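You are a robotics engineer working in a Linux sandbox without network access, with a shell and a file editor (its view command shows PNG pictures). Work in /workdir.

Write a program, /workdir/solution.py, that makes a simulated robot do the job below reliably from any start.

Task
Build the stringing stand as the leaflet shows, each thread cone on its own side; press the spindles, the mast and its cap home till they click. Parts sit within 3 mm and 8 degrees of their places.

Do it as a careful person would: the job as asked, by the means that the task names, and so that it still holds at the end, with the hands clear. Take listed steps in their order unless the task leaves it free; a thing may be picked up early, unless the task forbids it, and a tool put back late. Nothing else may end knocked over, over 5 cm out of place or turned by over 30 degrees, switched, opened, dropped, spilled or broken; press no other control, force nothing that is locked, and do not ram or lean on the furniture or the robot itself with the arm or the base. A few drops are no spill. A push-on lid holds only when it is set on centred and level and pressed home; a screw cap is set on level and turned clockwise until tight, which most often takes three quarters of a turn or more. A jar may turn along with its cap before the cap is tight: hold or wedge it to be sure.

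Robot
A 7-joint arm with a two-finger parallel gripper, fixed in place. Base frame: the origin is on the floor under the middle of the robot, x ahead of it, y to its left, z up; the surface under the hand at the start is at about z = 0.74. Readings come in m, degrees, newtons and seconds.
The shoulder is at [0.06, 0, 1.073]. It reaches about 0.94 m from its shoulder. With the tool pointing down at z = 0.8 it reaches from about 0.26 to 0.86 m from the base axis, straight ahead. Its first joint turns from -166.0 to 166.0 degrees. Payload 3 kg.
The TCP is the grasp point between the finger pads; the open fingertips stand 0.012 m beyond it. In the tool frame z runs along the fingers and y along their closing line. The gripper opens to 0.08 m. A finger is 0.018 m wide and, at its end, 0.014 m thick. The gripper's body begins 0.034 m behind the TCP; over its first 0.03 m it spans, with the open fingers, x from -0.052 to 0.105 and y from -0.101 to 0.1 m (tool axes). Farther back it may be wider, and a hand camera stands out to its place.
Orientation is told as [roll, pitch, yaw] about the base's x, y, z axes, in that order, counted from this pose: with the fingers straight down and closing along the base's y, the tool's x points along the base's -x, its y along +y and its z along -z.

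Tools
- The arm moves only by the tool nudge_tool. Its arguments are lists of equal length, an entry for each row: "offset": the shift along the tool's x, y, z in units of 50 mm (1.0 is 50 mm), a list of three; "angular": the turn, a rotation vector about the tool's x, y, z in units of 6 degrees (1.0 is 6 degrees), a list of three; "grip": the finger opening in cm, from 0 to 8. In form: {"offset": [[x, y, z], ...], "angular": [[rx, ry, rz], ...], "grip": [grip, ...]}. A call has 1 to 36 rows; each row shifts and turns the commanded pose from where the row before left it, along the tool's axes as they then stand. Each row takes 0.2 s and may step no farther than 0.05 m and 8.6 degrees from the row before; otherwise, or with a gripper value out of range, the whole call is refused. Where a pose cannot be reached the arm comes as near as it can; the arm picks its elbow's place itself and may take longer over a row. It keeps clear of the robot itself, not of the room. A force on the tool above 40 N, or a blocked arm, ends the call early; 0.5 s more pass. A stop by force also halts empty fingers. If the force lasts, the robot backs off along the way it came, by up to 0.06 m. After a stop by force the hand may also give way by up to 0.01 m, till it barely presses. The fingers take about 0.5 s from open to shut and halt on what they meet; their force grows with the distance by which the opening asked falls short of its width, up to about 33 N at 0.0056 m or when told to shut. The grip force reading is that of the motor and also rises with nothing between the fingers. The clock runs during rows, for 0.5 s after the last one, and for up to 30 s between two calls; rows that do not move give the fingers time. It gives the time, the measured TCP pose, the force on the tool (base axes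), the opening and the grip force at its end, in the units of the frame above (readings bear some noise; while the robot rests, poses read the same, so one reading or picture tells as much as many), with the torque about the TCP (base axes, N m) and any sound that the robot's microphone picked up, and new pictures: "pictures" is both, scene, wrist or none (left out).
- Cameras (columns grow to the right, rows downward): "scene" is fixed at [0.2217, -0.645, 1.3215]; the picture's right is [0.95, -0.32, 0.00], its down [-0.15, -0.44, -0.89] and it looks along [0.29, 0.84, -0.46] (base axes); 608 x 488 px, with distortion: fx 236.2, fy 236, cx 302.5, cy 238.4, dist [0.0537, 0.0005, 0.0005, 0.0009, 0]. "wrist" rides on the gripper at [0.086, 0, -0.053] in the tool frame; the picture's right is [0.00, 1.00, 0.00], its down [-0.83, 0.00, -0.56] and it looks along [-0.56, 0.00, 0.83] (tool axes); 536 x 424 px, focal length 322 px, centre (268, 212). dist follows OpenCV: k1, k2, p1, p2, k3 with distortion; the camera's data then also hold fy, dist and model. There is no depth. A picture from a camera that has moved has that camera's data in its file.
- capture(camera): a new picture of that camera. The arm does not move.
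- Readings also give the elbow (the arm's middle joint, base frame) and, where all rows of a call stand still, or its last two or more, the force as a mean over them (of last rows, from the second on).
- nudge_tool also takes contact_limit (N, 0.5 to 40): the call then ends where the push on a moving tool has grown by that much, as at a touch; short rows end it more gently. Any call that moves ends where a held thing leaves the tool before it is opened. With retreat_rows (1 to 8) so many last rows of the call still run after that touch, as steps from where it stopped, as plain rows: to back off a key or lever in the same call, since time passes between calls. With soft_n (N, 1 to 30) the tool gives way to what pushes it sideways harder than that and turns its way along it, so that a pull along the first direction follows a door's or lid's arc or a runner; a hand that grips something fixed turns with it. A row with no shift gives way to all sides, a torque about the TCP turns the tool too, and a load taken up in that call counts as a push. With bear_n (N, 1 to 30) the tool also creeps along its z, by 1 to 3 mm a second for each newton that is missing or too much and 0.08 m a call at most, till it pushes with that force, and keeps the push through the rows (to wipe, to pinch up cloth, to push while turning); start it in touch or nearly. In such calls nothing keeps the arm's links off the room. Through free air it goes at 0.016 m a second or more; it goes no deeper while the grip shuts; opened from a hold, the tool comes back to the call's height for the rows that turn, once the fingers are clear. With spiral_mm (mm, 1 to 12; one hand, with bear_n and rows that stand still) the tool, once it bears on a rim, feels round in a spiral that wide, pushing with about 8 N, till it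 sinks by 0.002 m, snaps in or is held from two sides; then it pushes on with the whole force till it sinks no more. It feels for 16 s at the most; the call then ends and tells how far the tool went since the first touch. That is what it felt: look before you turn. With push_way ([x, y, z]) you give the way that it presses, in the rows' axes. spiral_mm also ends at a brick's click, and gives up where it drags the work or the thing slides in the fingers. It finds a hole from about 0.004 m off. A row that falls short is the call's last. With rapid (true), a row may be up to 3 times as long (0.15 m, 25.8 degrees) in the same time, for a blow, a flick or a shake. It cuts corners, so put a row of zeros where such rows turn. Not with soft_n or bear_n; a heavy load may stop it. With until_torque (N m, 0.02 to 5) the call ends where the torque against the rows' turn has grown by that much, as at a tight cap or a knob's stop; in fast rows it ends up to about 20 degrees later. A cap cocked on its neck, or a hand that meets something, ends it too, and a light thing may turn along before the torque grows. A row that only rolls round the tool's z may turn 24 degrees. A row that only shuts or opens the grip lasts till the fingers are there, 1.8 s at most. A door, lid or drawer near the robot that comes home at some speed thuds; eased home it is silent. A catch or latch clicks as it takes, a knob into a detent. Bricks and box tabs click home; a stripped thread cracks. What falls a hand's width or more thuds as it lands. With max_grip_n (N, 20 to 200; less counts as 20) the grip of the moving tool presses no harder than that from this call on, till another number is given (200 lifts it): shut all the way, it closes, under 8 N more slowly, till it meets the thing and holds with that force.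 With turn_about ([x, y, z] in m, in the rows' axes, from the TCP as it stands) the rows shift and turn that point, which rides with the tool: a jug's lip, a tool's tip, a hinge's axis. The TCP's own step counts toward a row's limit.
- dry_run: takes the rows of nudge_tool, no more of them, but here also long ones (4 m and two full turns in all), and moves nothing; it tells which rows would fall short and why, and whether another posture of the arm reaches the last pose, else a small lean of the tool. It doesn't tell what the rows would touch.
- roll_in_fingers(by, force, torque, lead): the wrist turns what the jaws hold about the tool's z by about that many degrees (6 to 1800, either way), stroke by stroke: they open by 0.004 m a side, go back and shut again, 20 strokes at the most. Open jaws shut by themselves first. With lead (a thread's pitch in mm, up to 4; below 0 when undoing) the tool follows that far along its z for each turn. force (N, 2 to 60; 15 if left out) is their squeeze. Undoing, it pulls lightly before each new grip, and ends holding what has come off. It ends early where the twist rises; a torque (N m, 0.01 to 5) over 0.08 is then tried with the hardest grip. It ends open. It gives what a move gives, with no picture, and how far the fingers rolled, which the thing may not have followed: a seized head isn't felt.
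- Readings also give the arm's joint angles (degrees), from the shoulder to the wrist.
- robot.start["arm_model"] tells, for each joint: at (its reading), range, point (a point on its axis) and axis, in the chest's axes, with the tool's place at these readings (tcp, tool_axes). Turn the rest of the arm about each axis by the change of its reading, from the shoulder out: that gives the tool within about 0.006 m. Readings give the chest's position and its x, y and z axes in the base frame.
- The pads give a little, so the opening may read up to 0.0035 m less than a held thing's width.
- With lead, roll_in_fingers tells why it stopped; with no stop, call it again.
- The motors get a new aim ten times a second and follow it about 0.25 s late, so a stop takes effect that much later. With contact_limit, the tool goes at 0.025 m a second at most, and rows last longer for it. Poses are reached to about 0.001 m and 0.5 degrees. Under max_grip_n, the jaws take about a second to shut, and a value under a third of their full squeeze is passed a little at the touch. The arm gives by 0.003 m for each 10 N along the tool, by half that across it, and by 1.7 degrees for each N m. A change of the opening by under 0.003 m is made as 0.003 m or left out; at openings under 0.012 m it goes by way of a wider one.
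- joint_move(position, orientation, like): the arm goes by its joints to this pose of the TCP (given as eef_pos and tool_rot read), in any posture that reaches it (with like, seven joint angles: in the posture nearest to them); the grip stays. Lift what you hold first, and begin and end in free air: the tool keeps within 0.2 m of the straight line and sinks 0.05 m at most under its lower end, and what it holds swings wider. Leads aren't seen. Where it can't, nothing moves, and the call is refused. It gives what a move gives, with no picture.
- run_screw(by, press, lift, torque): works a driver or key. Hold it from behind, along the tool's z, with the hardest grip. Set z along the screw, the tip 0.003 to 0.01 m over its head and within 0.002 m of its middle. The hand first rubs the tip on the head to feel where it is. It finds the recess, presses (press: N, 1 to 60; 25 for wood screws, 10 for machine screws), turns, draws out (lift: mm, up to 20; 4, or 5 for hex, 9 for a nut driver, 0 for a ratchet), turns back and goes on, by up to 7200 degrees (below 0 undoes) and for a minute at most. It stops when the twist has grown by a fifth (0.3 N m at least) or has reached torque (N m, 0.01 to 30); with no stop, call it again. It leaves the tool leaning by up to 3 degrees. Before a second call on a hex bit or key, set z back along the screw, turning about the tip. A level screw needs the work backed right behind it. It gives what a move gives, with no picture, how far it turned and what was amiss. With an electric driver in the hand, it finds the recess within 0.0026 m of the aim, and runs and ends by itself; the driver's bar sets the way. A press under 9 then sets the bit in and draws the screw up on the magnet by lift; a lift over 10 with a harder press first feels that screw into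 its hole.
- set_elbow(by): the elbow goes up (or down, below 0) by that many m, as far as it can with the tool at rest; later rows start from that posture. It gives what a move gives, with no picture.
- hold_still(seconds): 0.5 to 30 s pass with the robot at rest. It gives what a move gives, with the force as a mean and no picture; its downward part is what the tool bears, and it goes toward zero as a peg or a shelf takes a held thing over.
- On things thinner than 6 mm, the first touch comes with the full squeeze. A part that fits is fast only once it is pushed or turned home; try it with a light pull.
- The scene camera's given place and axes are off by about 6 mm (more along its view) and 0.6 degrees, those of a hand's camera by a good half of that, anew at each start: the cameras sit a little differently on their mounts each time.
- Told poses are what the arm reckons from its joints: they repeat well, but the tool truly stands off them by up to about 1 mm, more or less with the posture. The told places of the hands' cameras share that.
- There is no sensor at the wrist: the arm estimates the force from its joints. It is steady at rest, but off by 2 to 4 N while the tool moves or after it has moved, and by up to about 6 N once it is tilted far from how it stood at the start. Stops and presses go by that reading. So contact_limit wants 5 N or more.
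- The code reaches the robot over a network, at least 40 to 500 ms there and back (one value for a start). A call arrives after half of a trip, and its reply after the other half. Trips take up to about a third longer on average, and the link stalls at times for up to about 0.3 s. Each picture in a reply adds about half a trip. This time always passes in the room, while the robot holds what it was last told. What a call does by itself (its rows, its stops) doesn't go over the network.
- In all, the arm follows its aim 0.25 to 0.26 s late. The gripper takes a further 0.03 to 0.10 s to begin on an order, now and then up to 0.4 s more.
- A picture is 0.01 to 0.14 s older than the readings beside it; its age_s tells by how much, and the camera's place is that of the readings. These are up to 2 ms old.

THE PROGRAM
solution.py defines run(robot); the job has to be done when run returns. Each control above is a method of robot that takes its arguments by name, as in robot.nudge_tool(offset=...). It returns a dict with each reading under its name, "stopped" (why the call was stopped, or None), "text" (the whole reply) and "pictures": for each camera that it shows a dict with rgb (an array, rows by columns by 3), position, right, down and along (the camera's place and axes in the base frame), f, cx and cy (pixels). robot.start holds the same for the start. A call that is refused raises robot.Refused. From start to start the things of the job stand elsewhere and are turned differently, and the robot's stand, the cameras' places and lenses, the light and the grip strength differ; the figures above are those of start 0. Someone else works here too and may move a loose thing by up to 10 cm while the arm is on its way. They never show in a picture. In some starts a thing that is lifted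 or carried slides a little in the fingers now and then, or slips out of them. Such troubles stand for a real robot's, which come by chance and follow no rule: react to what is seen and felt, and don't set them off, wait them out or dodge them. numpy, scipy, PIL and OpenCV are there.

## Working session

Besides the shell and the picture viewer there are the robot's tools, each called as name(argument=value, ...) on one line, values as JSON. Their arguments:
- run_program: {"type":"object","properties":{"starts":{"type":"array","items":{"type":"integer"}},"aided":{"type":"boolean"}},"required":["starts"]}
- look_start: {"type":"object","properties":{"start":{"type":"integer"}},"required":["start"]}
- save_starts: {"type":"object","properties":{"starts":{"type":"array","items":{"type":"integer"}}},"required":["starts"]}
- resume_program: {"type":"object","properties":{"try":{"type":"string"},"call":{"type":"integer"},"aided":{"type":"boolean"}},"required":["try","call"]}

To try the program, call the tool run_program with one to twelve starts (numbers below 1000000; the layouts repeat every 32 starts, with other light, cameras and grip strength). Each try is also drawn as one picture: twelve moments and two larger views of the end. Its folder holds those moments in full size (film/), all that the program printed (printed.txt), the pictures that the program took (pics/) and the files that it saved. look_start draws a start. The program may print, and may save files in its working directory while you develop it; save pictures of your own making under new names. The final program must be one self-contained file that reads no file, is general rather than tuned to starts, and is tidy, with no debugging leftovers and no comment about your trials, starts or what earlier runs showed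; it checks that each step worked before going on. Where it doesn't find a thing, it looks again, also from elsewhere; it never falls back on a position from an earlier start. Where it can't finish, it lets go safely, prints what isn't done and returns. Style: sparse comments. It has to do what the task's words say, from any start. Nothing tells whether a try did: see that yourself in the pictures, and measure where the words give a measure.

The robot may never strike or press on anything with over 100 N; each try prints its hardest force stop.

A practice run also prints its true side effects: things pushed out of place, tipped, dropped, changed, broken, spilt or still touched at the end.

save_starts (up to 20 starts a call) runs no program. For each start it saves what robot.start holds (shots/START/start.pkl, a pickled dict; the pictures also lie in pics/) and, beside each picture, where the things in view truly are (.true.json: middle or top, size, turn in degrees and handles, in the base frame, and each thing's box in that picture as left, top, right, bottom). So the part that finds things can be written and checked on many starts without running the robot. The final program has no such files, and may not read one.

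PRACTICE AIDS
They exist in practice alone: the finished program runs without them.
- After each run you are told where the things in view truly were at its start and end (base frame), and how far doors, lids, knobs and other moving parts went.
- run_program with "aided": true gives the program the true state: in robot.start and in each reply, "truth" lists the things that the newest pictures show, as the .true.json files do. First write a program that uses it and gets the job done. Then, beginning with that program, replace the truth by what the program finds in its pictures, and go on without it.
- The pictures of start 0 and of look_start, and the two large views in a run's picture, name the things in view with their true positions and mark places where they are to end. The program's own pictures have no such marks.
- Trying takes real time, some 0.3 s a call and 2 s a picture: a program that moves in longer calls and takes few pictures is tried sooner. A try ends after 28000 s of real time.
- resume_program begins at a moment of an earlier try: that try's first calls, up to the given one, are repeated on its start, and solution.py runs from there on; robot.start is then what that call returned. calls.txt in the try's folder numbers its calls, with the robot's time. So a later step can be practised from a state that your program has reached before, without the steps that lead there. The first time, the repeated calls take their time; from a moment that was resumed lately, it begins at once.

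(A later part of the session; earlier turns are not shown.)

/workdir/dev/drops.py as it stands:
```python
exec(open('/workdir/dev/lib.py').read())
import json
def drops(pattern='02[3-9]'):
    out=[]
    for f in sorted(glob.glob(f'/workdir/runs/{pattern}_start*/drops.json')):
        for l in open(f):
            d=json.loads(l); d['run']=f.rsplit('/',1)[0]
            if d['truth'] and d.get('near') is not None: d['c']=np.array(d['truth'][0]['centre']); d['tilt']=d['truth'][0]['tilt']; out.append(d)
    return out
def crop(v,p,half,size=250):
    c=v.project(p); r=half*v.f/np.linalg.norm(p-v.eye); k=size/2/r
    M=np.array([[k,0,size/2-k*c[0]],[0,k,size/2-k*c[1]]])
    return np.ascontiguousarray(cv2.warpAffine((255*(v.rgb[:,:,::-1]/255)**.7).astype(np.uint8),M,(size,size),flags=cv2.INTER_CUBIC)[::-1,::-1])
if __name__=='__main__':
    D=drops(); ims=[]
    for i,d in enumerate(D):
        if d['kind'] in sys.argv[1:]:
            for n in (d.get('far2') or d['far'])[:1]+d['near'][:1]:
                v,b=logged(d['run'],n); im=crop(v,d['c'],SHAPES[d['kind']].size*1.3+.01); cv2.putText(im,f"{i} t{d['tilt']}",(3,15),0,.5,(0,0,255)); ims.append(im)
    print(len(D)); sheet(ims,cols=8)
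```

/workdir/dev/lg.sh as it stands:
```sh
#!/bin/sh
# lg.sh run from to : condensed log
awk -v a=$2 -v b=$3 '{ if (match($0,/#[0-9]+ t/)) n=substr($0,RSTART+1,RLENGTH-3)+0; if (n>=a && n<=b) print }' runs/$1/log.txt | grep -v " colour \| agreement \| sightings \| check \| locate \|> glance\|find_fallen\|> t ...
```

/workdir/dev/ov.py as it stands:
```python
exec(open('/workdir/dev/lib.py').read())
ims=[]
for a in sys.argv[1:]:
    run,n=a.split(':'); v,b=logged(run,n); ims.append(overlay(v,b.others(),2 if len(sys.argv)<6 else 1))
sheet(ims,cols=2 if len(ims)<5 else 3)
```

View /workdir/tmp/a.png

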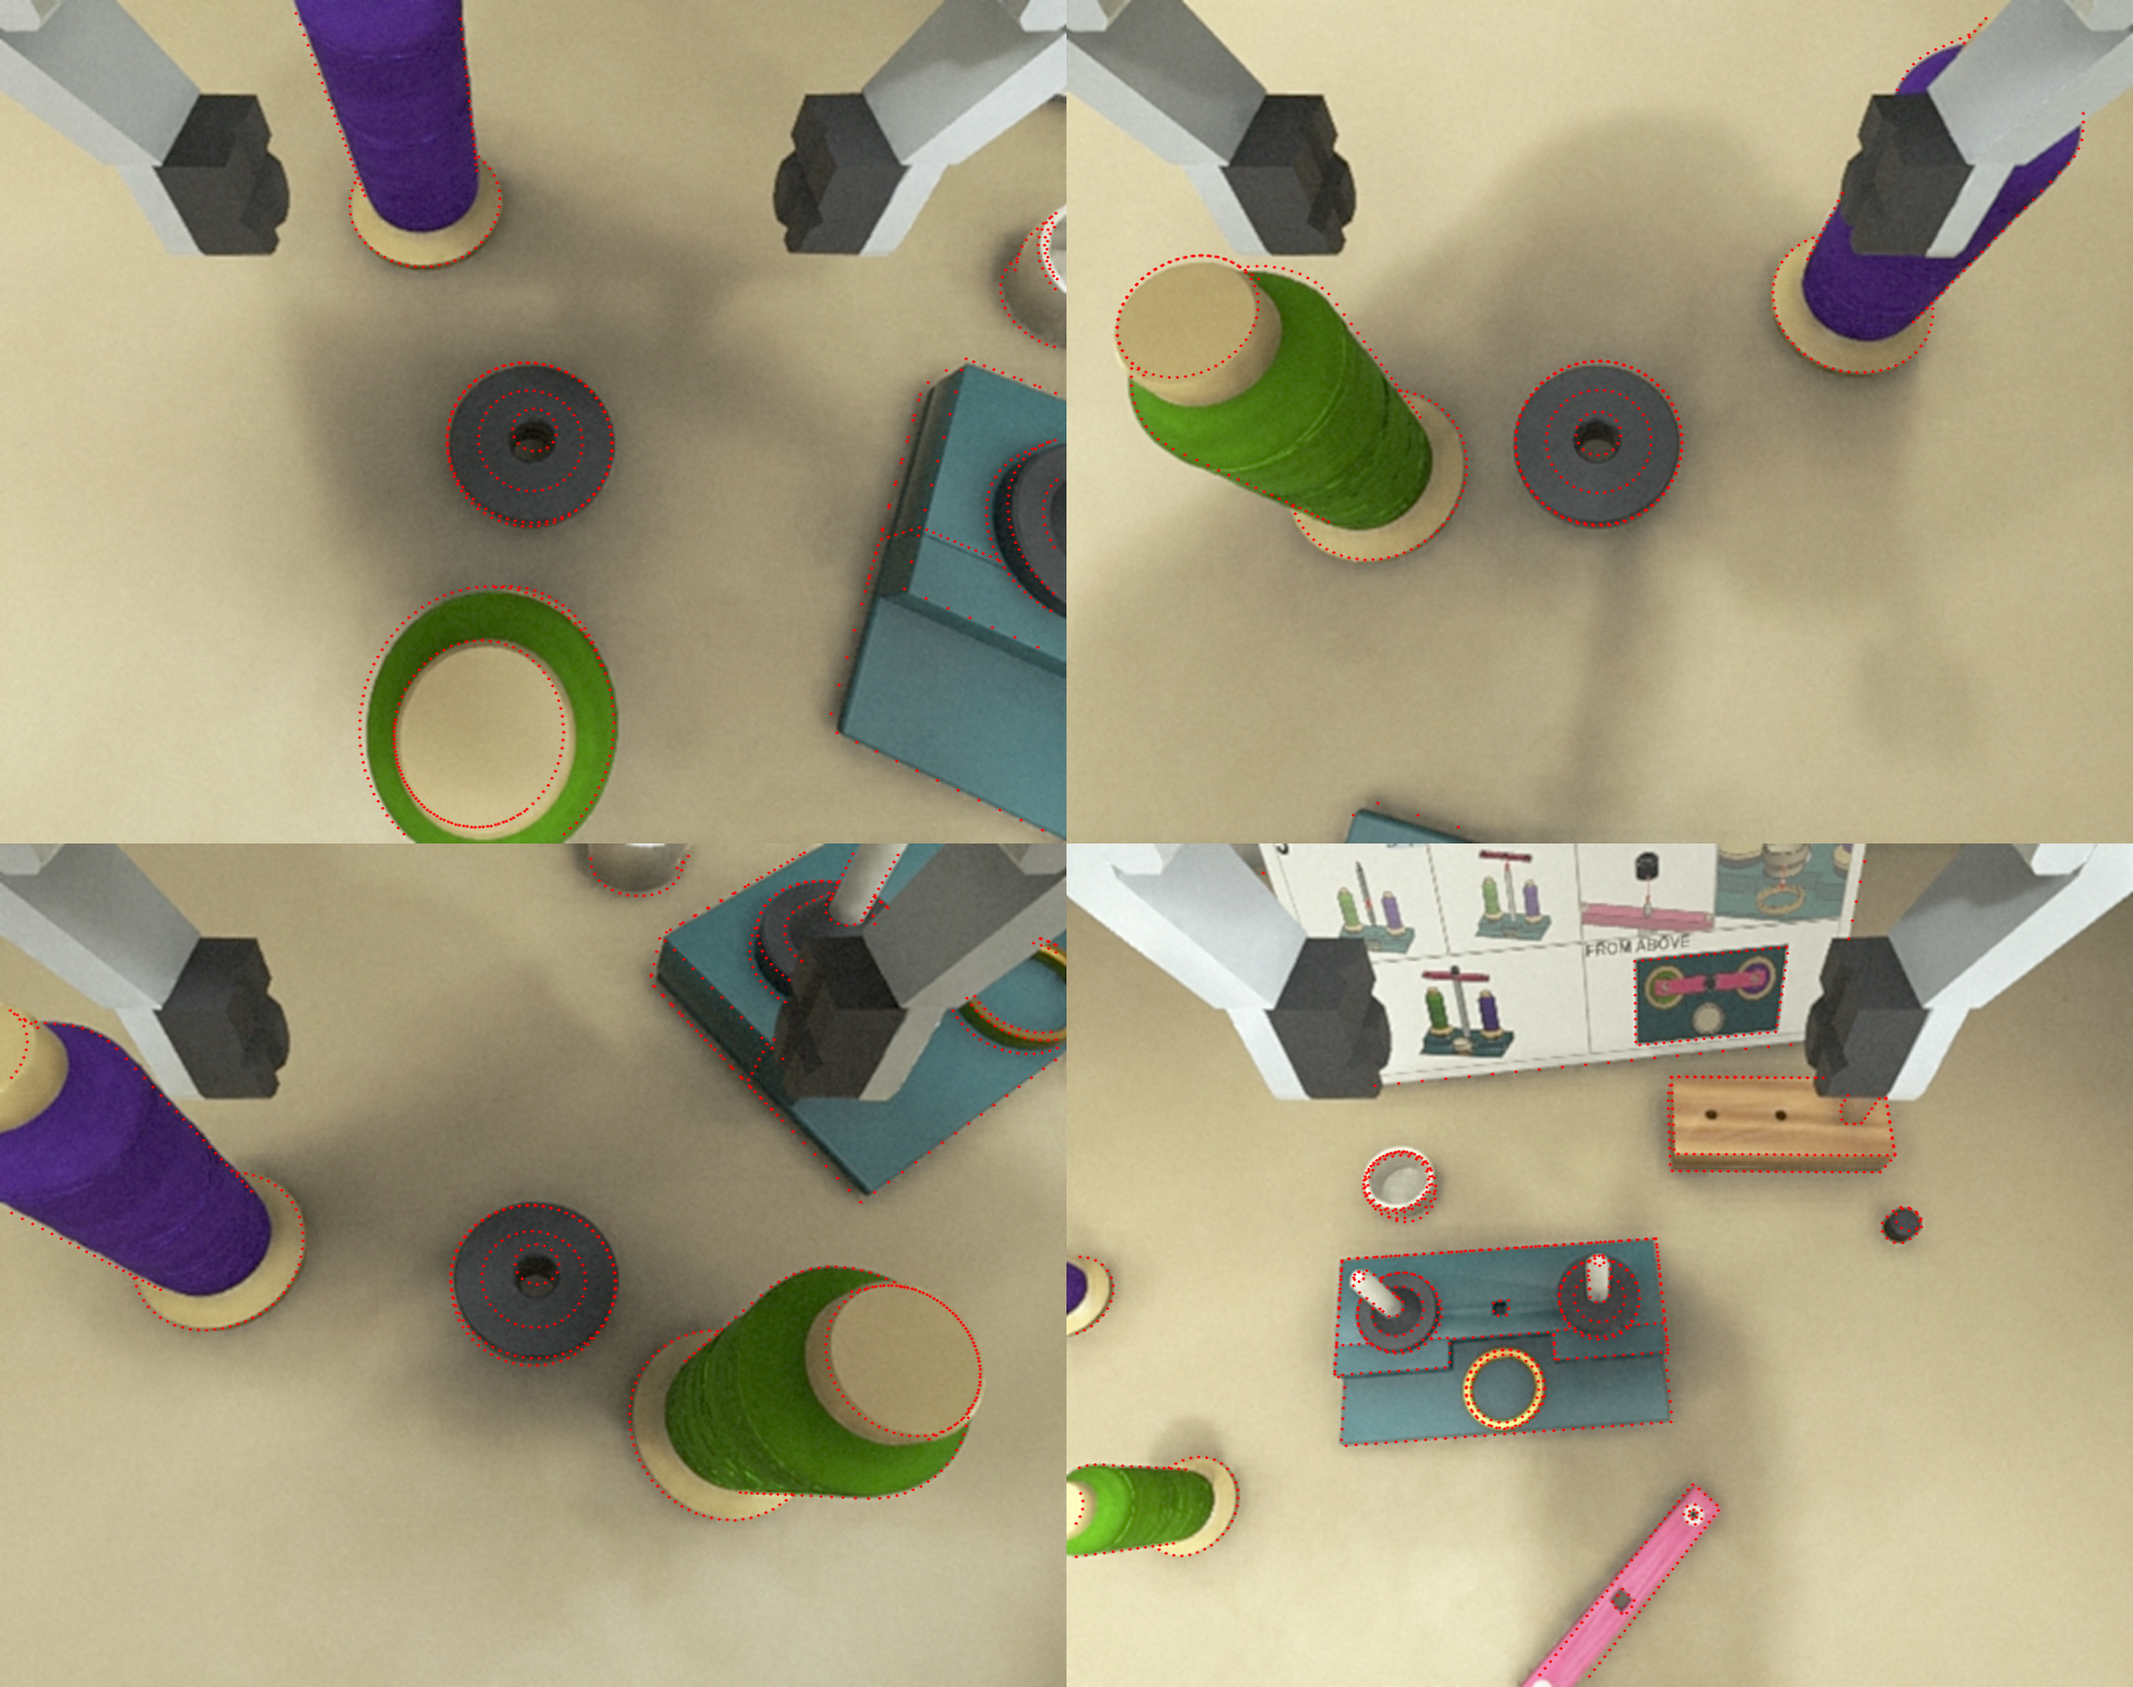

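```bash
cd /workdir && cat dev/t_fall.py; dev/lg.sh 025_start118 20 200 150 | head -190
```

```text
exec(open('/workdir/dev/drops.py').read().split("if __name__")[0])
D=drops(); sel=[i for i in range(len(D)) if len(sys.argv)<3 or str(i) in sys.argv[2:] or D[i]['kind'] in sys.argv[2:]]
for i in sel[int(sys.argv[1])::2]:
    d=D[i]; kind=d['kind']; t0=time.time()
    L=[logged(d['run'],n) for n in d.get('far2') or d['far']]; views=[l[0] for l in L]; b=L[0][1]; part=b.things[d['index']]
    for e in D[:i]:
        if e['run']==d['run'] and 'T' not in e:
            try: e['T']=pickle.load(open(f"/workdir/tmp/fall{D.index(e)}.pkl",'rb'))
            except Exception: pass
    if kind!='mast': b.things+=[Thing(e['kind'],e['T']) for e in D[:i] if e['run']==d['run'] and 'T' in e]
    c=d['c'] if 'far2' in d else np.array(d['where'])
    s=lambda vs:'s%.2f m%.0f e%.0f t%.0f'%(*b.agreement(vs,part,part.pose),np.linalg.norm(part.middle-d['c'])*1e3,tilt_of(part.pose))
    ok=b.find_fallen(views,part,b.sightings(views,part,c,.18)); a=s(views); t1=time.time()
    nv=[logged(d['run'],n)[0] for n in d['near']] if i not in (14,20,26) else []
    ok2=ok and b.tell_ends(nv,views,part)
    good=ok2 and np.linalg.norm(part.middle-d['c'])<.005 and abs(tilt_of(part.pose)-d['tilt'])<8
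    if good: pickle.dump(part.pose,open(f'/workdir/tmp/fall{i}.pkl','wb'))
    print(i,kind,d['tilt'],'ok ' if good else 'BAD',ok,a,'|',len(nv),ok2,s(nv+views),'%.0f+%.0fs'%(t1-t0,time.time()-t1),flush=True)
#22 t74.3 x2 [0.4705, -0.0525, 0.7717] [-0.2, 19.8, -81.8] F[1.6, -1.1, 0.9] w0.065 
#23 t82.2 x36 [0.4758, -0.1707, 0.7724] [0.0, 20.3, -81.9] F[-0.8, 12.0, 0.4] w0.065 
#24 t85.0 x10 [0.4725, -0.2118, 0.7765] [-0.2, 20.0, -82.1] F[3.5, 15.3, 3.6] w0.065 
> release base[0.4402 -0.2164 0.7449 y-82.0 t0.3] [0.4402 -0.2164 0.7400 y-82.0 t0.0] None
#25 t86.8 x2 [0.4725, -0.2117, 0.7765] [-0.2, 20.0, -82.1] F[0.3, 0.2, -0.8] w0.0768 
#26 t88.4 x5 [0.4703, -0.2179, 0.8148] [0.4, 19.3, -81.3] F[-0.8, -0.7, -2.5] w0.0768 
> review base[0.4402 -0.2164 0.7400 y-82.0 t0.0]
#27 t91.5 x11 [0.4246, -0.2085, 1.1296] [0.0, 15.0, -29.7] F[0.2, 0.3, -1.1] w0.0768 
> review arm[0.5596 -0.1878 0.7400 y89.2 t0.0]
#29 t93.9 x3 [0.5046, -0.1661, 1.1305] [0.0, 15.4, -20.7] F[-0.6, -0.6, 0.6] w0.0768 
> relay arm[0.5604 -0.1875 0.7400 y89.2 t0.0]
> pick arm[0.5604 -0.1875 0.7400 y89.2 t0.0] (0.5604 -0.1875 0.7560 y-90.8 p15.0)
> take_hold arm[0.5604 -0.1875 0.7400 y89.2 t0.0] (0.5604 -0.1875 0.7560 y-90.8 p15.0)
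#31 t99.8 x15 [0.5614, -0.1877, 0.8445] [0.3, 14.9, -90.7] F[1.0, -0.7, 0.0] w0.0439 
#32 t102.9 x12 [0.5602, -0.1884, 0.7933] [-0.1, 15.3, -90.8] F[-0.6, 0.2, 0.8] w0.0439 
fit_near view33 arm[0.5604 -0.1875 0.7400 y89.2 t0.0] -> (0.77 [0.5603 -0.1872 0.7400 y89.2 t0.0]) s0.77
#34 t105.9 x9 [0.5603, -0.1862, 0.7583] [0.3, 14.9, -90.7] F[0.1, -0.3, 0.9] w0.0439 
#35 t106.8 x1 [0.5602, -0.1877, 0.756] [0.3, 14.9, -90.7] F[-0.3, 0.2, 1.0] w0.0439 
#36 t108.1 x2 [0.56, -0.1877, 0.7558] [0.3, 14.9, -90.7] F[-0.4, 0.1, 1.2] w0.0217 
#37 t109.6 x4 [0.5602, -0.1877, 0.7856] [0.2, 14.9, -90.7] F[0.1, 0.9, -1.5] w0.0217 
> put_down arm[0.5603 -0.1872 0.7698 y89.2 t0.2] [0.4600 -0.0041 0.7400 y-0.6 t0.0]
fit_held view38 arm[0.5603 -0.1872 0.7698 y89.2 t0.2] -> 0.6733 s0.68
#39 t112.0 x21 [0.56, -0.1874, 0.8716] [-0.1, 14.5, -90.8] F[-0.1, 0.3, 0.3] w0.0 stopped in row 4: the held thing left the tool; the commanded pose i
!! Trouble travel it slipped in the fingers
> recover it slipped in the fingers spindle for the lime cone
#40 t113.9 x6 [0.5601, -0.187, 0.922] [-0.1, 14.6, -90.8] F[0.0, -0.6, -1.5] w0.0 
> mount spindle for the lime cone
> fetch spindle for the lime cone
> make_room spindle for the lime cone
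> review arm[0.5603 -0.1872 0.7400 y89.2 t0.0]
> retrace arm[0.5603 -0.1872 0.7400 y89.2 t0.0]
tell_ends (view49 view52 view55) (view42 view44 view46) arm[0.6081 -0.1877 0.7378 y106.3 t4.2] -> True s0.42
> relay arm[0.6070 -0.1876 0.7397 y106.4 t0.9]
> pick arm[0.6070 -0.1876 0.7397 y106.4 t0.9] (0.6007 -0.2520 0.7559 y-91.6 p20.0)
> take_hold arm[0.6070 -0.1876 0.7397 y106.4 t0.9] (0.6007 -0.2520 0.7559 y-91.6 p20.0)
fit_near view58 arm[0.6070 -0.1876 0.7397 y106.4 t0.9] -> (0.6028 [0.6072 -0.1876 0.7397 y106.4 t0.9]) s0.60
#61 t169.6 x2 [0.6008, -0.2521, 0.7556] [0.2, 19.8, -91.9] F[-0.1, -0.7, 1.0] w0.0217 
#62 t171.1 x4 [0.6011, -0.2517, 0.7855] [0.2, 19.8, -91.8] F[-0.3, -1.2, -1.3] w0.0217 
> put_down arm[0.6031 -0.1915 0.7694 y88.4 t0.2] [0.4600 -0.0041 0.7400 y-0.6 t0.0]
fit_held view63 arm[0.6031 -0.1915 0.7694 y88.4 t0.2] -> 0.5037 s0.47
#64 t177.7 x24 [0.5265, -0.0055, 0.8363] [0.2, 19.4, -0.8] F[0.3, -1.0, 2.0] w0.0217 
#65 t180.8 x12 [0.5277, -0.0058, 0.7852] [-0.2, 19.8, -0.5] F[0.3, -1.0, 1.0] w0.0217 
fit_held view66 arm[0.4604 -0.0045 0.7700 y178.9 t0.4] -> 0.5019 s0.48
#67 t186.0 x19 [0.5279, -0.0053, 0.7556] [-0.1, 19.8, -0.4] F[0.1, -0.2, 2.8] w0.0217 stopped in row 18:  changed by as much as was asked; the command
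> release arm[0.4605 -0.0041 0.7403 y179.1 t0.4] [0.4600 -0.0041 0.7400 y-0.6 t0.0] None
#68 t187.3 x2 [0.5276, -0.0055, 0.7555] [-0.1, 19.8, -0.4] F[0.1, -0.6, 0.8] w0.0336 
#69 t189.6 x8 [0.534, -0.0059, 0.8125] [0.2, 19.4, -0.3] F[1.4, -1.0, -1.5] w0.0336 
choose spindle for the lime cone -> (spindle[0.6585 -0.1009 0.7530 y-75.9 t0.0] (0.6585 -0.1009 0.8320 y62.4 p15.0)) s0.48
> review block[0.6719 -0.1543 0.7400 y-75.9 t0.0]
#70 t194.5 x11 [0.6155, -0.1405, 1.1299] [-0.1, 15.3, -14.4] F[1.6, 0.1, -0.4] w0.0336 
choose spindle for the lime cone -> (spindle[0.6589 -0.1008 0.7530 y-75.9 t0.0] (0.6589 -0.1008 0.8320 y62.4 p15.0)) s0.45
> pick spindle[0.6589 -0.1008 0.7530 y-75.9 t0.0] (0.6589 -0.1008 0.8320 y62.4 p15.0)
> take_hold spindle[0.6589 -0.1008 0.7530 y-75.9 t0.0] (0.6589 -0.1008 0.8320 y62.4 p15.0)
#72 t199.9 x12 [0.659, -0.0999, 0.8878] [-0.2, 14.9, 62.9] F[0.4, -0.4, 0.6] w0.0336 
#73 t200.8 x1 [0.6584, -0.1006, 0.8843] [0.3, 15.0, 61.9] F[0.7, -0.7, 0.0] w0.0336 
fit_near view74 spindle[0.6589 -0.1008 0.7530 y-75.9 t0.0] -> (0.6312 [0.6589 -0.1000 0.7530 y-75.9 t0.0]) s0.63
#75 t204.4 x12 [0.659, -0.0999, 0.8334] [-0.2, 15.2, 62.5] F[1.1, 0.0, 1.8] w0.0336 
#76 t205.3 x1 [0.6589, -0.0999, 0.8326] [-0.2, 15.2, 62.5] F[1.2, 0.1, 1.5] w0.0336 
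#77 t206.6 x2 [0.6589, -0.0999, 0.8326] [-0.2, 15.2, 62.5] F[1.1, 0.1, 1.6] w0.0123 
#78 t208.1 x4 [0.659, -0.1004, 0.862] [-0.2, 15.2, 62.5] F[1.5, 0.1, -1.5] w0.0123 
< spindle[0.6592 -0.1006 0.7824 y-75.9 t0.2]
#79 t210.8 x9 [0.5334, -0.1356, 0.9555] [0.2, 35.1, 23.7] F[2.5, 0.1, 0.1] w0.0123 
DROP spindle[0.5084 -0.1463 0.8807 y-113.1 t19.9]
#80 t212.1 x3 [0.471, -0.1412, 0.9559] [0.1, 35.3, 4.5] F[1.2, -1.2, 0.8] w0.0255  heard: thud
#81 t214.0 x6 [0.4708, -0.1413, 0.9753] [0.2, 35.4, 4.6] F[2.5, -0.6, -0.5] w0.0 
!! Trouble mount it slipped in the fingers
> recover it slipped in the fingers spindle for the lime cone
#82 t215.9 x6 [0.4712, -0.1415, 1.0254] [-0.3, 35.0, 4.9] F[1.2, -0.9, -0.4] w0.0 
> mount spindle for the lime cone
> fetch spindle for the lime cone
> make_room spindle for the lime cone
choose spindle for the lime cone -> (spindle[0.4607 -0.1420 0.7400 y-132.2 t0.0] (0.4607 -0.1420 0.8190 y-1.5 p15.0)) s0.63
> review spindle[0.4607 -0.1420 0.7400 y-132.2 t0.0]
> retrace spindle[0.4607 -0.1420 0.7400 y-132.2 t0.0]
tell_ends (view91 view94 view97) (view84 view86 view88) spindle[0.4984 -0.1047 0.7607 y-159.0 t99.4] -> True s0.09
choose spindle for the lime cone -> (spindle[0.4976 -0.1047 0.7478 y140.0 t90.3] None) s0.09
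> relay spindle[0.4976 -0.1047 0.7478 y140.0 t90.3]
> pick spindle[0.4976 -0.1047 0.7478 y140.0 t90.3] (0.5318 -0.0786 0.7577 y205.3 p-30.0)
> take_hold spindle[0.4976 -0.1047 0.7478 y140.0 t90.3] (0.5318 -0.0786 0.7577 y205.3 p-30.0)
#98 t281.4 x36 [0.5338, -0.0783, 0.8878] [0.2, -19.0, 139.5] F[-0.5, -0.6, 0.4] w0.0397 
#99 t284.7 x13 [0.5314, -0.0781, 0.8459] [0.1, -30.0, -154.7] F[0.6, 0.5, 0.4] w0.0397 
#100 t287.8 x12 [0.5316, -0.0787, 0.7953] [-0.4, -30.1, -154.5] F[1.4, -0.3, 1.9] w0.0397 
fit_near view101 spindle[0.4976 -0.1047 0.7478 y140.0 t90.3] -> (0.6034 [0.4982 -0.1049 0.7478 y140.0 t90.3]) s0.60
#102 t290.8 x9 [0.5319, -0.0788, 0.7603] [0.1, -29.9, -154.7] F[0.5, -0.5, 1.1] w0.0397 
#103 t291.7 x1 [0.5324, -0.079, 0.7572] [0.2, -29.9, -154.7] F[1.3, -1.0, 1.7] w0.0397 
#104 t293.5 x5 [0.5325, -0.079, 0.7551] [0.1, -29.9, -154.7] F[1.9, -0.7, 1.8] w0.0399 stopped in row 5:  changed by as much as was asked; the command
#105 t294.4 x1 [0.5325, -0.0789, 0.7563] [0.1, -29.9, -154.7] F[2.1, -0.3, 0.8] w0.0397 
#106 t295.6 x2 [0.5324, -0.0789, 0.7563] [0.1, -29.9, -154.7] F[2.3, -0.2, 0.9] w0.0118 
#107 t297.1 x4 [0.5326, -0.0789, 0.7858] [0.1, -30.0, -154.7] F[0.6, 0.2, -1.2] w0.0118 
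> put_down spindle[0.4938 -0.0974 0.7773 y132.8 t90.4] [0.4913 0.0871 0.7400 y11.4 t0.0]
fit_held view108 spindle[0.4938 -0.0974 0.7773 y132.8 t90.4] -> 0.6325 s0.51
#109 t307.9 x36 [0.4962, 0.0925, 0.9211] [-0.5, 56.5, 81.1] F[1.4, -0.4, -1.7] w0.0118 
#110 t309.2 x3 [0.4942, 0.0958, 0.8647] [0.1, 59.3, 77.5] F[0.4, 1.2, -0.6] w0.0118 
#111 t312.1 x11 [0.4923, 0.0964, 0.8147] [0.2, 59.3, 77.6] F[0.6, 1.5, 0.6] w0.0118 
fit_held view112 spindle[0.4901 0.0873 0.7698 y-101.4 t0.1] -> 0.5925 s0.59
#113 t317.5 x19 [0.4935, 0.0958, 0.7848] [0.2, 59.3, 77.6] F[0.4, 0.9, 0.6] w0.0118 stopped in row 19:  changed by as much as was asked; the commanded
> release spindle[0.4913 0.0868 0.7398 y-101.4 t0.1] [0.4913 0.0871 0.7400 y11.4 t0.0] None
#114 t318.8 x2 [0.4935, 0.0958, 0.7848] [0.2, 59.3, 77.6] F[0.7, 0.8, 0.2] w0.0247 
#115 t321.9 x12 [0.4965, 0.1128, 0.8712] [0.2, 59.2, 77.6] F[1.3, 0.6, -1.6] w0.0247 
choose spindle for the lime cone -> (spindle[0.4913 0.0871 0.7400 y11.4 t0.0] (0.4913 0.0871 0.8190 y17.4 p15.0)) s0.59
> review spindle[0.4913 0.0871 0.7400 y11.4 t0.0]
> retrace spindle[0.4913 0.0871 0.7400 y11.4 t0.0]
tell_ends (view124 view127 view130) (view117 view119 view121) spindle[0.4917 0.0863 0.7393 y10.9 t0.2] -> True s0.07
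choose spindle for the lime cone -> (spindle[0.4916 0.0865 0.7403 y-1.1 t0.0] (0.4915 0.0866 0.8193 y17.3 p15.0)) s0.07
> pick spindle[0.4916 0.0865 0.7403 y-1.1 t0.0] (0.4915 0.0866 0.8193 y17.3 p15.0)
> take_hold spindle[0.4916 0.0865 0.7403 y-1.1 t0.0] (0.4915 0.0866 0.8193 y17.3 p15.0)
#131 t378.3 x10 [0.491, 0.0862, 0.8864] [0.4, 15.1, 17.6] F[0.7, -0.1, 1.8] w0.0352 
#132 t379.8 x4 [0.4914, 0.0858, 0.8727] [-0.1, 14.8, 17.3] F[1.7, 0.5, 1.9] w0.0352 
fit_near view133 spindle[0.4916 0.0865 0.7403 y-1.1 t0.0] -> (0.644 [0.4913 0.0865 0.7403 y-1.1 t0.0]) s0.64
#134 t383.4 x12 [0.4914, 0.0866, 0.821] [-0.1, 14.8, 17.2] F[1.4, 0.2, 1.2] w0.0352 
#135 t384.3 x1 [0.4913, 0.0866, 0.8193] [-0.1, 14.8, 17.2] F[1.9, 0.1, 1.1] w0.0352 
#136 t385.6 x2 [0.4914, 0.0865, 0.8194] [-0.3, 15.1, 17.2] F[1.2, 0.0, 0.6] w0.0123 
#137 t387.1 x4 [0.4912, 0.0866, 0.8495] [-0.2, 15.0, 17.2] F[0.1, -0.4, -1.7] w0.0123 
< spindle[0.4914 0.0864 0.7704 y-1.2 t0.2]
> line_up spindle[0.4914 0.0864 0.7704 y-1.2 t0.2] spindle for the lime cone
#138 t390.2 x11 [0.4499, -0.1421, 0.925] [0.0, 15.2, -2.1] F[0.3, 0.8, 0.6] w0.0123 
#139 t392.4 x11 [0.4499, -0.1414, 0.8893] [0.1, 15.3, -2.1] F[1.0, -0.8, 1.7] w0.0 stopped in row 8: the held thing left the tool; the commanded pose 
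!! Trouble travel it slipped in the fingers
> recover it slipped in the fingers spindle for the lime cone
#140 t394.3 x6 [0.4493, -0.1416, 0.9395] [0.0, 15.3, -2.1] F[0.3, 0.7, -1.9] w0.0 
> mount spindle for the lime cone
> fetch spindle for the lime cone
> make_room spindle for the lime cone
choose spindle for the lime cone -> (spindle[0.4497 -0.1413 0.7400 y-20.5 t0.0] (0.4497 -0.1413 0.8190 y-1.9 p15.0)) s0.64
> review spindle[0.4497 -0.1413 0.7400 y-20.5 t0.0]
> retrace spindle[0.4497 -0.1413 0.7400 y-20.5 t0.0]
tell_ends (view149 view152 view155) (view142 view144 view146) spindle[0.4495 -0.1422 0.7660 y-0.1 t0.1] -> True s0.10
choose spindle for the lime cone -> (spindle[0.4496 -0.1420 0.7667 y1.8 t0.1] (0.4496 -0.1418 0.8457 y-8.0 p15.0)) s0.10
> pick spindle[0.4496 -0.1420 0.7667 y1.8 t0.1] (0.4496 -0.1418 0.8457 y-8.0 p15.0)
> take_hold spindle[0.4496 -0.1420 0.7667 y1.8 t0.1] (0.4496 -0.1418 0.8457 y-8.0 p15.0)
#156 t448.1 x11 [0.4501, -0.1415, 0.8972] [-0.1, 15.0, -8.2] F[-0.1, -0.3, 0.8] w0.0348 
#157 t449.0 x1 [0.4492, -0.1427, 0.8987] [-0.1, 14.9, -7.9] F[0.5, 0.4, -0.7] w0.0348 
fit_near view158 spindle[0.4496 -0.1420 0.7667 y1.8 t0.1] -> (0.7029 [0.4489 -0.1419 0.7667 y1.8 t0.1]) s0.70
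#159 t452.5 x12 [0.4491, -0.1411, 0.847] [-0.1, 15.0, -8.4] F[0.2, 0.4, 1.6] w0.0348 
#160 t453.4 x1 [0.4492, -0.1427, 0.8463] [-0.1, 15.0, -8.4] F[-0.1, 1.2, 1.6] w0.0348 
#161 t454.7 x2 [0.4492, -0.1426, 0.8463] [-0.1, 15.0, -8.4] F[-0.1, 1.4, 1.8] w0.0123 
#162 t456.2 x4 [0.4488, -0.1424, 0.8755] [-0.1, 15.0, -8.4] F[0.7, -0.5, -1.3] w0.0123 
< spindle[0.4484 -0.1425 0.7959 y1.8 t0.1]
> line_up spindle[0.4484 -0.1425 0.7959 y1.8 t0.1] spindle for the lime cone
#163 t458.2 x5 [0.4511, -0.1395, 0.9261] [0.1, 14.9, -1.4] F[-0.1, 0.6, 0.2] w0.0123 
#164 t461.3 x12 [0.4495, -0.1395, 0.8755] [0.1, 14.9, -1.5] F[0.3, 0.5, 1.7] w0.0123 
> sight spindle[0.4493 -0.1394 0.7959 y8.6 t0.2] spindle for the lime cone
fit_held view165 spindle[0.4493 -0.1394 0.7959 y8.6 t0.2] -> 0.5906 s0.60
fit_base view165 -> None s0.26
!! Trouble sight the base is not where it was
> recover the base is not where it was spindle for the lime cone
#166 t464.3 x6 [0.4493, -0.1397, 0.9254] [-0.2, 15.2, -2.0] F[0.9, 0.0, -1.5] w0.0123 
> mount spindle for the lime cone
> review base[0.4397 -0.2118 0.7400 y-82.3 t0.0]
#167 t466.6 x7 [0.4273, -0.2044, 1.1303] [0.2, 14.9, -28.8] F[0.6, 1.1, -0.6] w0.0123 
> line_up spindle[0.4275 -0.2036 1.0502 y-18.6 t0.5] spindle for the lime cone
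#169 t469.5 x7 [0.45, -0.1395, 0.926] [-0.3, 14.7, -1.9] F[0.6, -0.6, 0.1] w0.0123 
#170 t472.4 x11 [0.4494, -0.1394, 0.876] [0.1, 15.2, -1.4] F[1.9, -0.5, 1.7] w0.0123 
> sight spindle[0.4488 -0.1387 0.7959 y8.8 t0.5] spindle for the lime cone
fit_held view171 spindle[0.4488 -0.1387 0.7959 y8.8 t0.5] -> 0.6172 s0.39
fit_base view171 -> None s0.27
!! Trouble sight the base is not where it was
> recover the base is not where it was spindle for the lime cone
#172 t475.3 x6 [0.4485, -0.1394, 0.9258] [0.1, 15.2, -1.4] F[1.0, -0.3, -1.4] w0.0123 
> mount spindle for the lime cone
> review base[0.4393 -0.2107 0.7400 y-82.2 t0.0]
#173 t477.6 x7 [0.4261, -0.2039, 1.1302] [0.3, 15.1, -29.2] F[0.6, 0.3, -0.2] w0.0123 
> line_up spindle[0.4260 -0.2032 1.0502 y-19.0 t0.4] spindle for the lime cone
#175 t480.4 x7 [0.4507, -0.1393, 0.9259] [-0.4, 14.6, -1.3] F[0.5, 0.7, 0.3] w0.0123 
#176 t483.3 x11 [0.4498, -0.1387, 0.8757] [0.0, 15.0, -1.8] F[0.7, -0.5, 1.6] w0.0123 
> sight spindle[0.4496 -0.1385 0.7957 y8.4 t0.1] spindle for the lime cone
fit_held view177 spindle[0.4496 -0.1385 0.7957 y8.4 t0.1] -> 0.6123 s0.55
fit_base view177 -> None s0.27
!! Trouble sight the base is not where it was
> recover the base is not where it was spindle for the lime cone
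#178 t486.2 x6 [0.4491, -0.139, 0.9249] [0.0, 15.0, -1.8] F[1.1, 0.1, -0.2] w0.0123 
> mount spindle for the lime cone
> review base[0.4394 -0.2104 0.7400 y-82.3 t0.0]
#179 t488.5 x7 [0.428, -0.2036, 1.1305] [0.1, 15.0, -28.9] F[-0.3, 0.9, -0.8] w0.0123 
> line_up spindle[0.4278 -0.2033 1.0505 y-18.7 t0.1] spindle for the lime cone
#181 t491.4 x7 [0.4495, -0.1381, 0.9258] [0.2, 14.9, -1.4] F[0.7, 0.1, 0.2] w0.0123 
#182 t494.3 x11 [0.4497, -0.1382, 0.8756] [-0.1, 15.3, -1.5] F[0.2, -0.8, 2.0] w0.0123 
> sight spindle[0.4490 -0.1383 0.7956 y8.7 t0.4] spindle for the lime cone
fit_held view183 spindle[0.4490 -0.1383 0.7956 y8.7 t0.4] -> 0.6215 s0.55
fit_base view183 -> None s0.28
!! Trouble sight the base is not where it was
> recover the base is not where it was spindle for the lime cone
#184 t497.2 x6 [0.4491, -0.138, 0.9253] [-0.1, 15.3, -1.5] F[0.9, -0.5, -0.9] w0.0123 
> mount spindle for the lime cone
> review base[0.4394 -0.2100 0.7400 y-82.2 t0.0]
#185 t499.6 x7 [0.4263, -0.2038, 1.1303] [0.2, 14.7, -29.1] F[0.1, -0.7, -0.5] w0.0123 
> line_up spindle[0.4265 -0.2037 1.0503 y-18.9 t0.2] spindle for the lime cone
#187 t502.5 x7 [0.4493, -0.1366, 0.9252] [0.1, 15.0, -1.3] F[0.7, -0.7, 1.6] w0.0123 
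#188 t505.4 x11 [0.4504, -0.1367, 0.877] [-0.3, 14.8, -1.5] F[0.7, -0.5, 2.0] w0.0123 
> sight spindle[0.4504 -0.1372 0.7970 y8.8 t0.4] spindle for the lime cone
```

```bash
cd /workdir && python3 dev/ov.py 025_start118:28 025_start118:165 025_start118:168 025_start118:186
```

```text
(no output)
```

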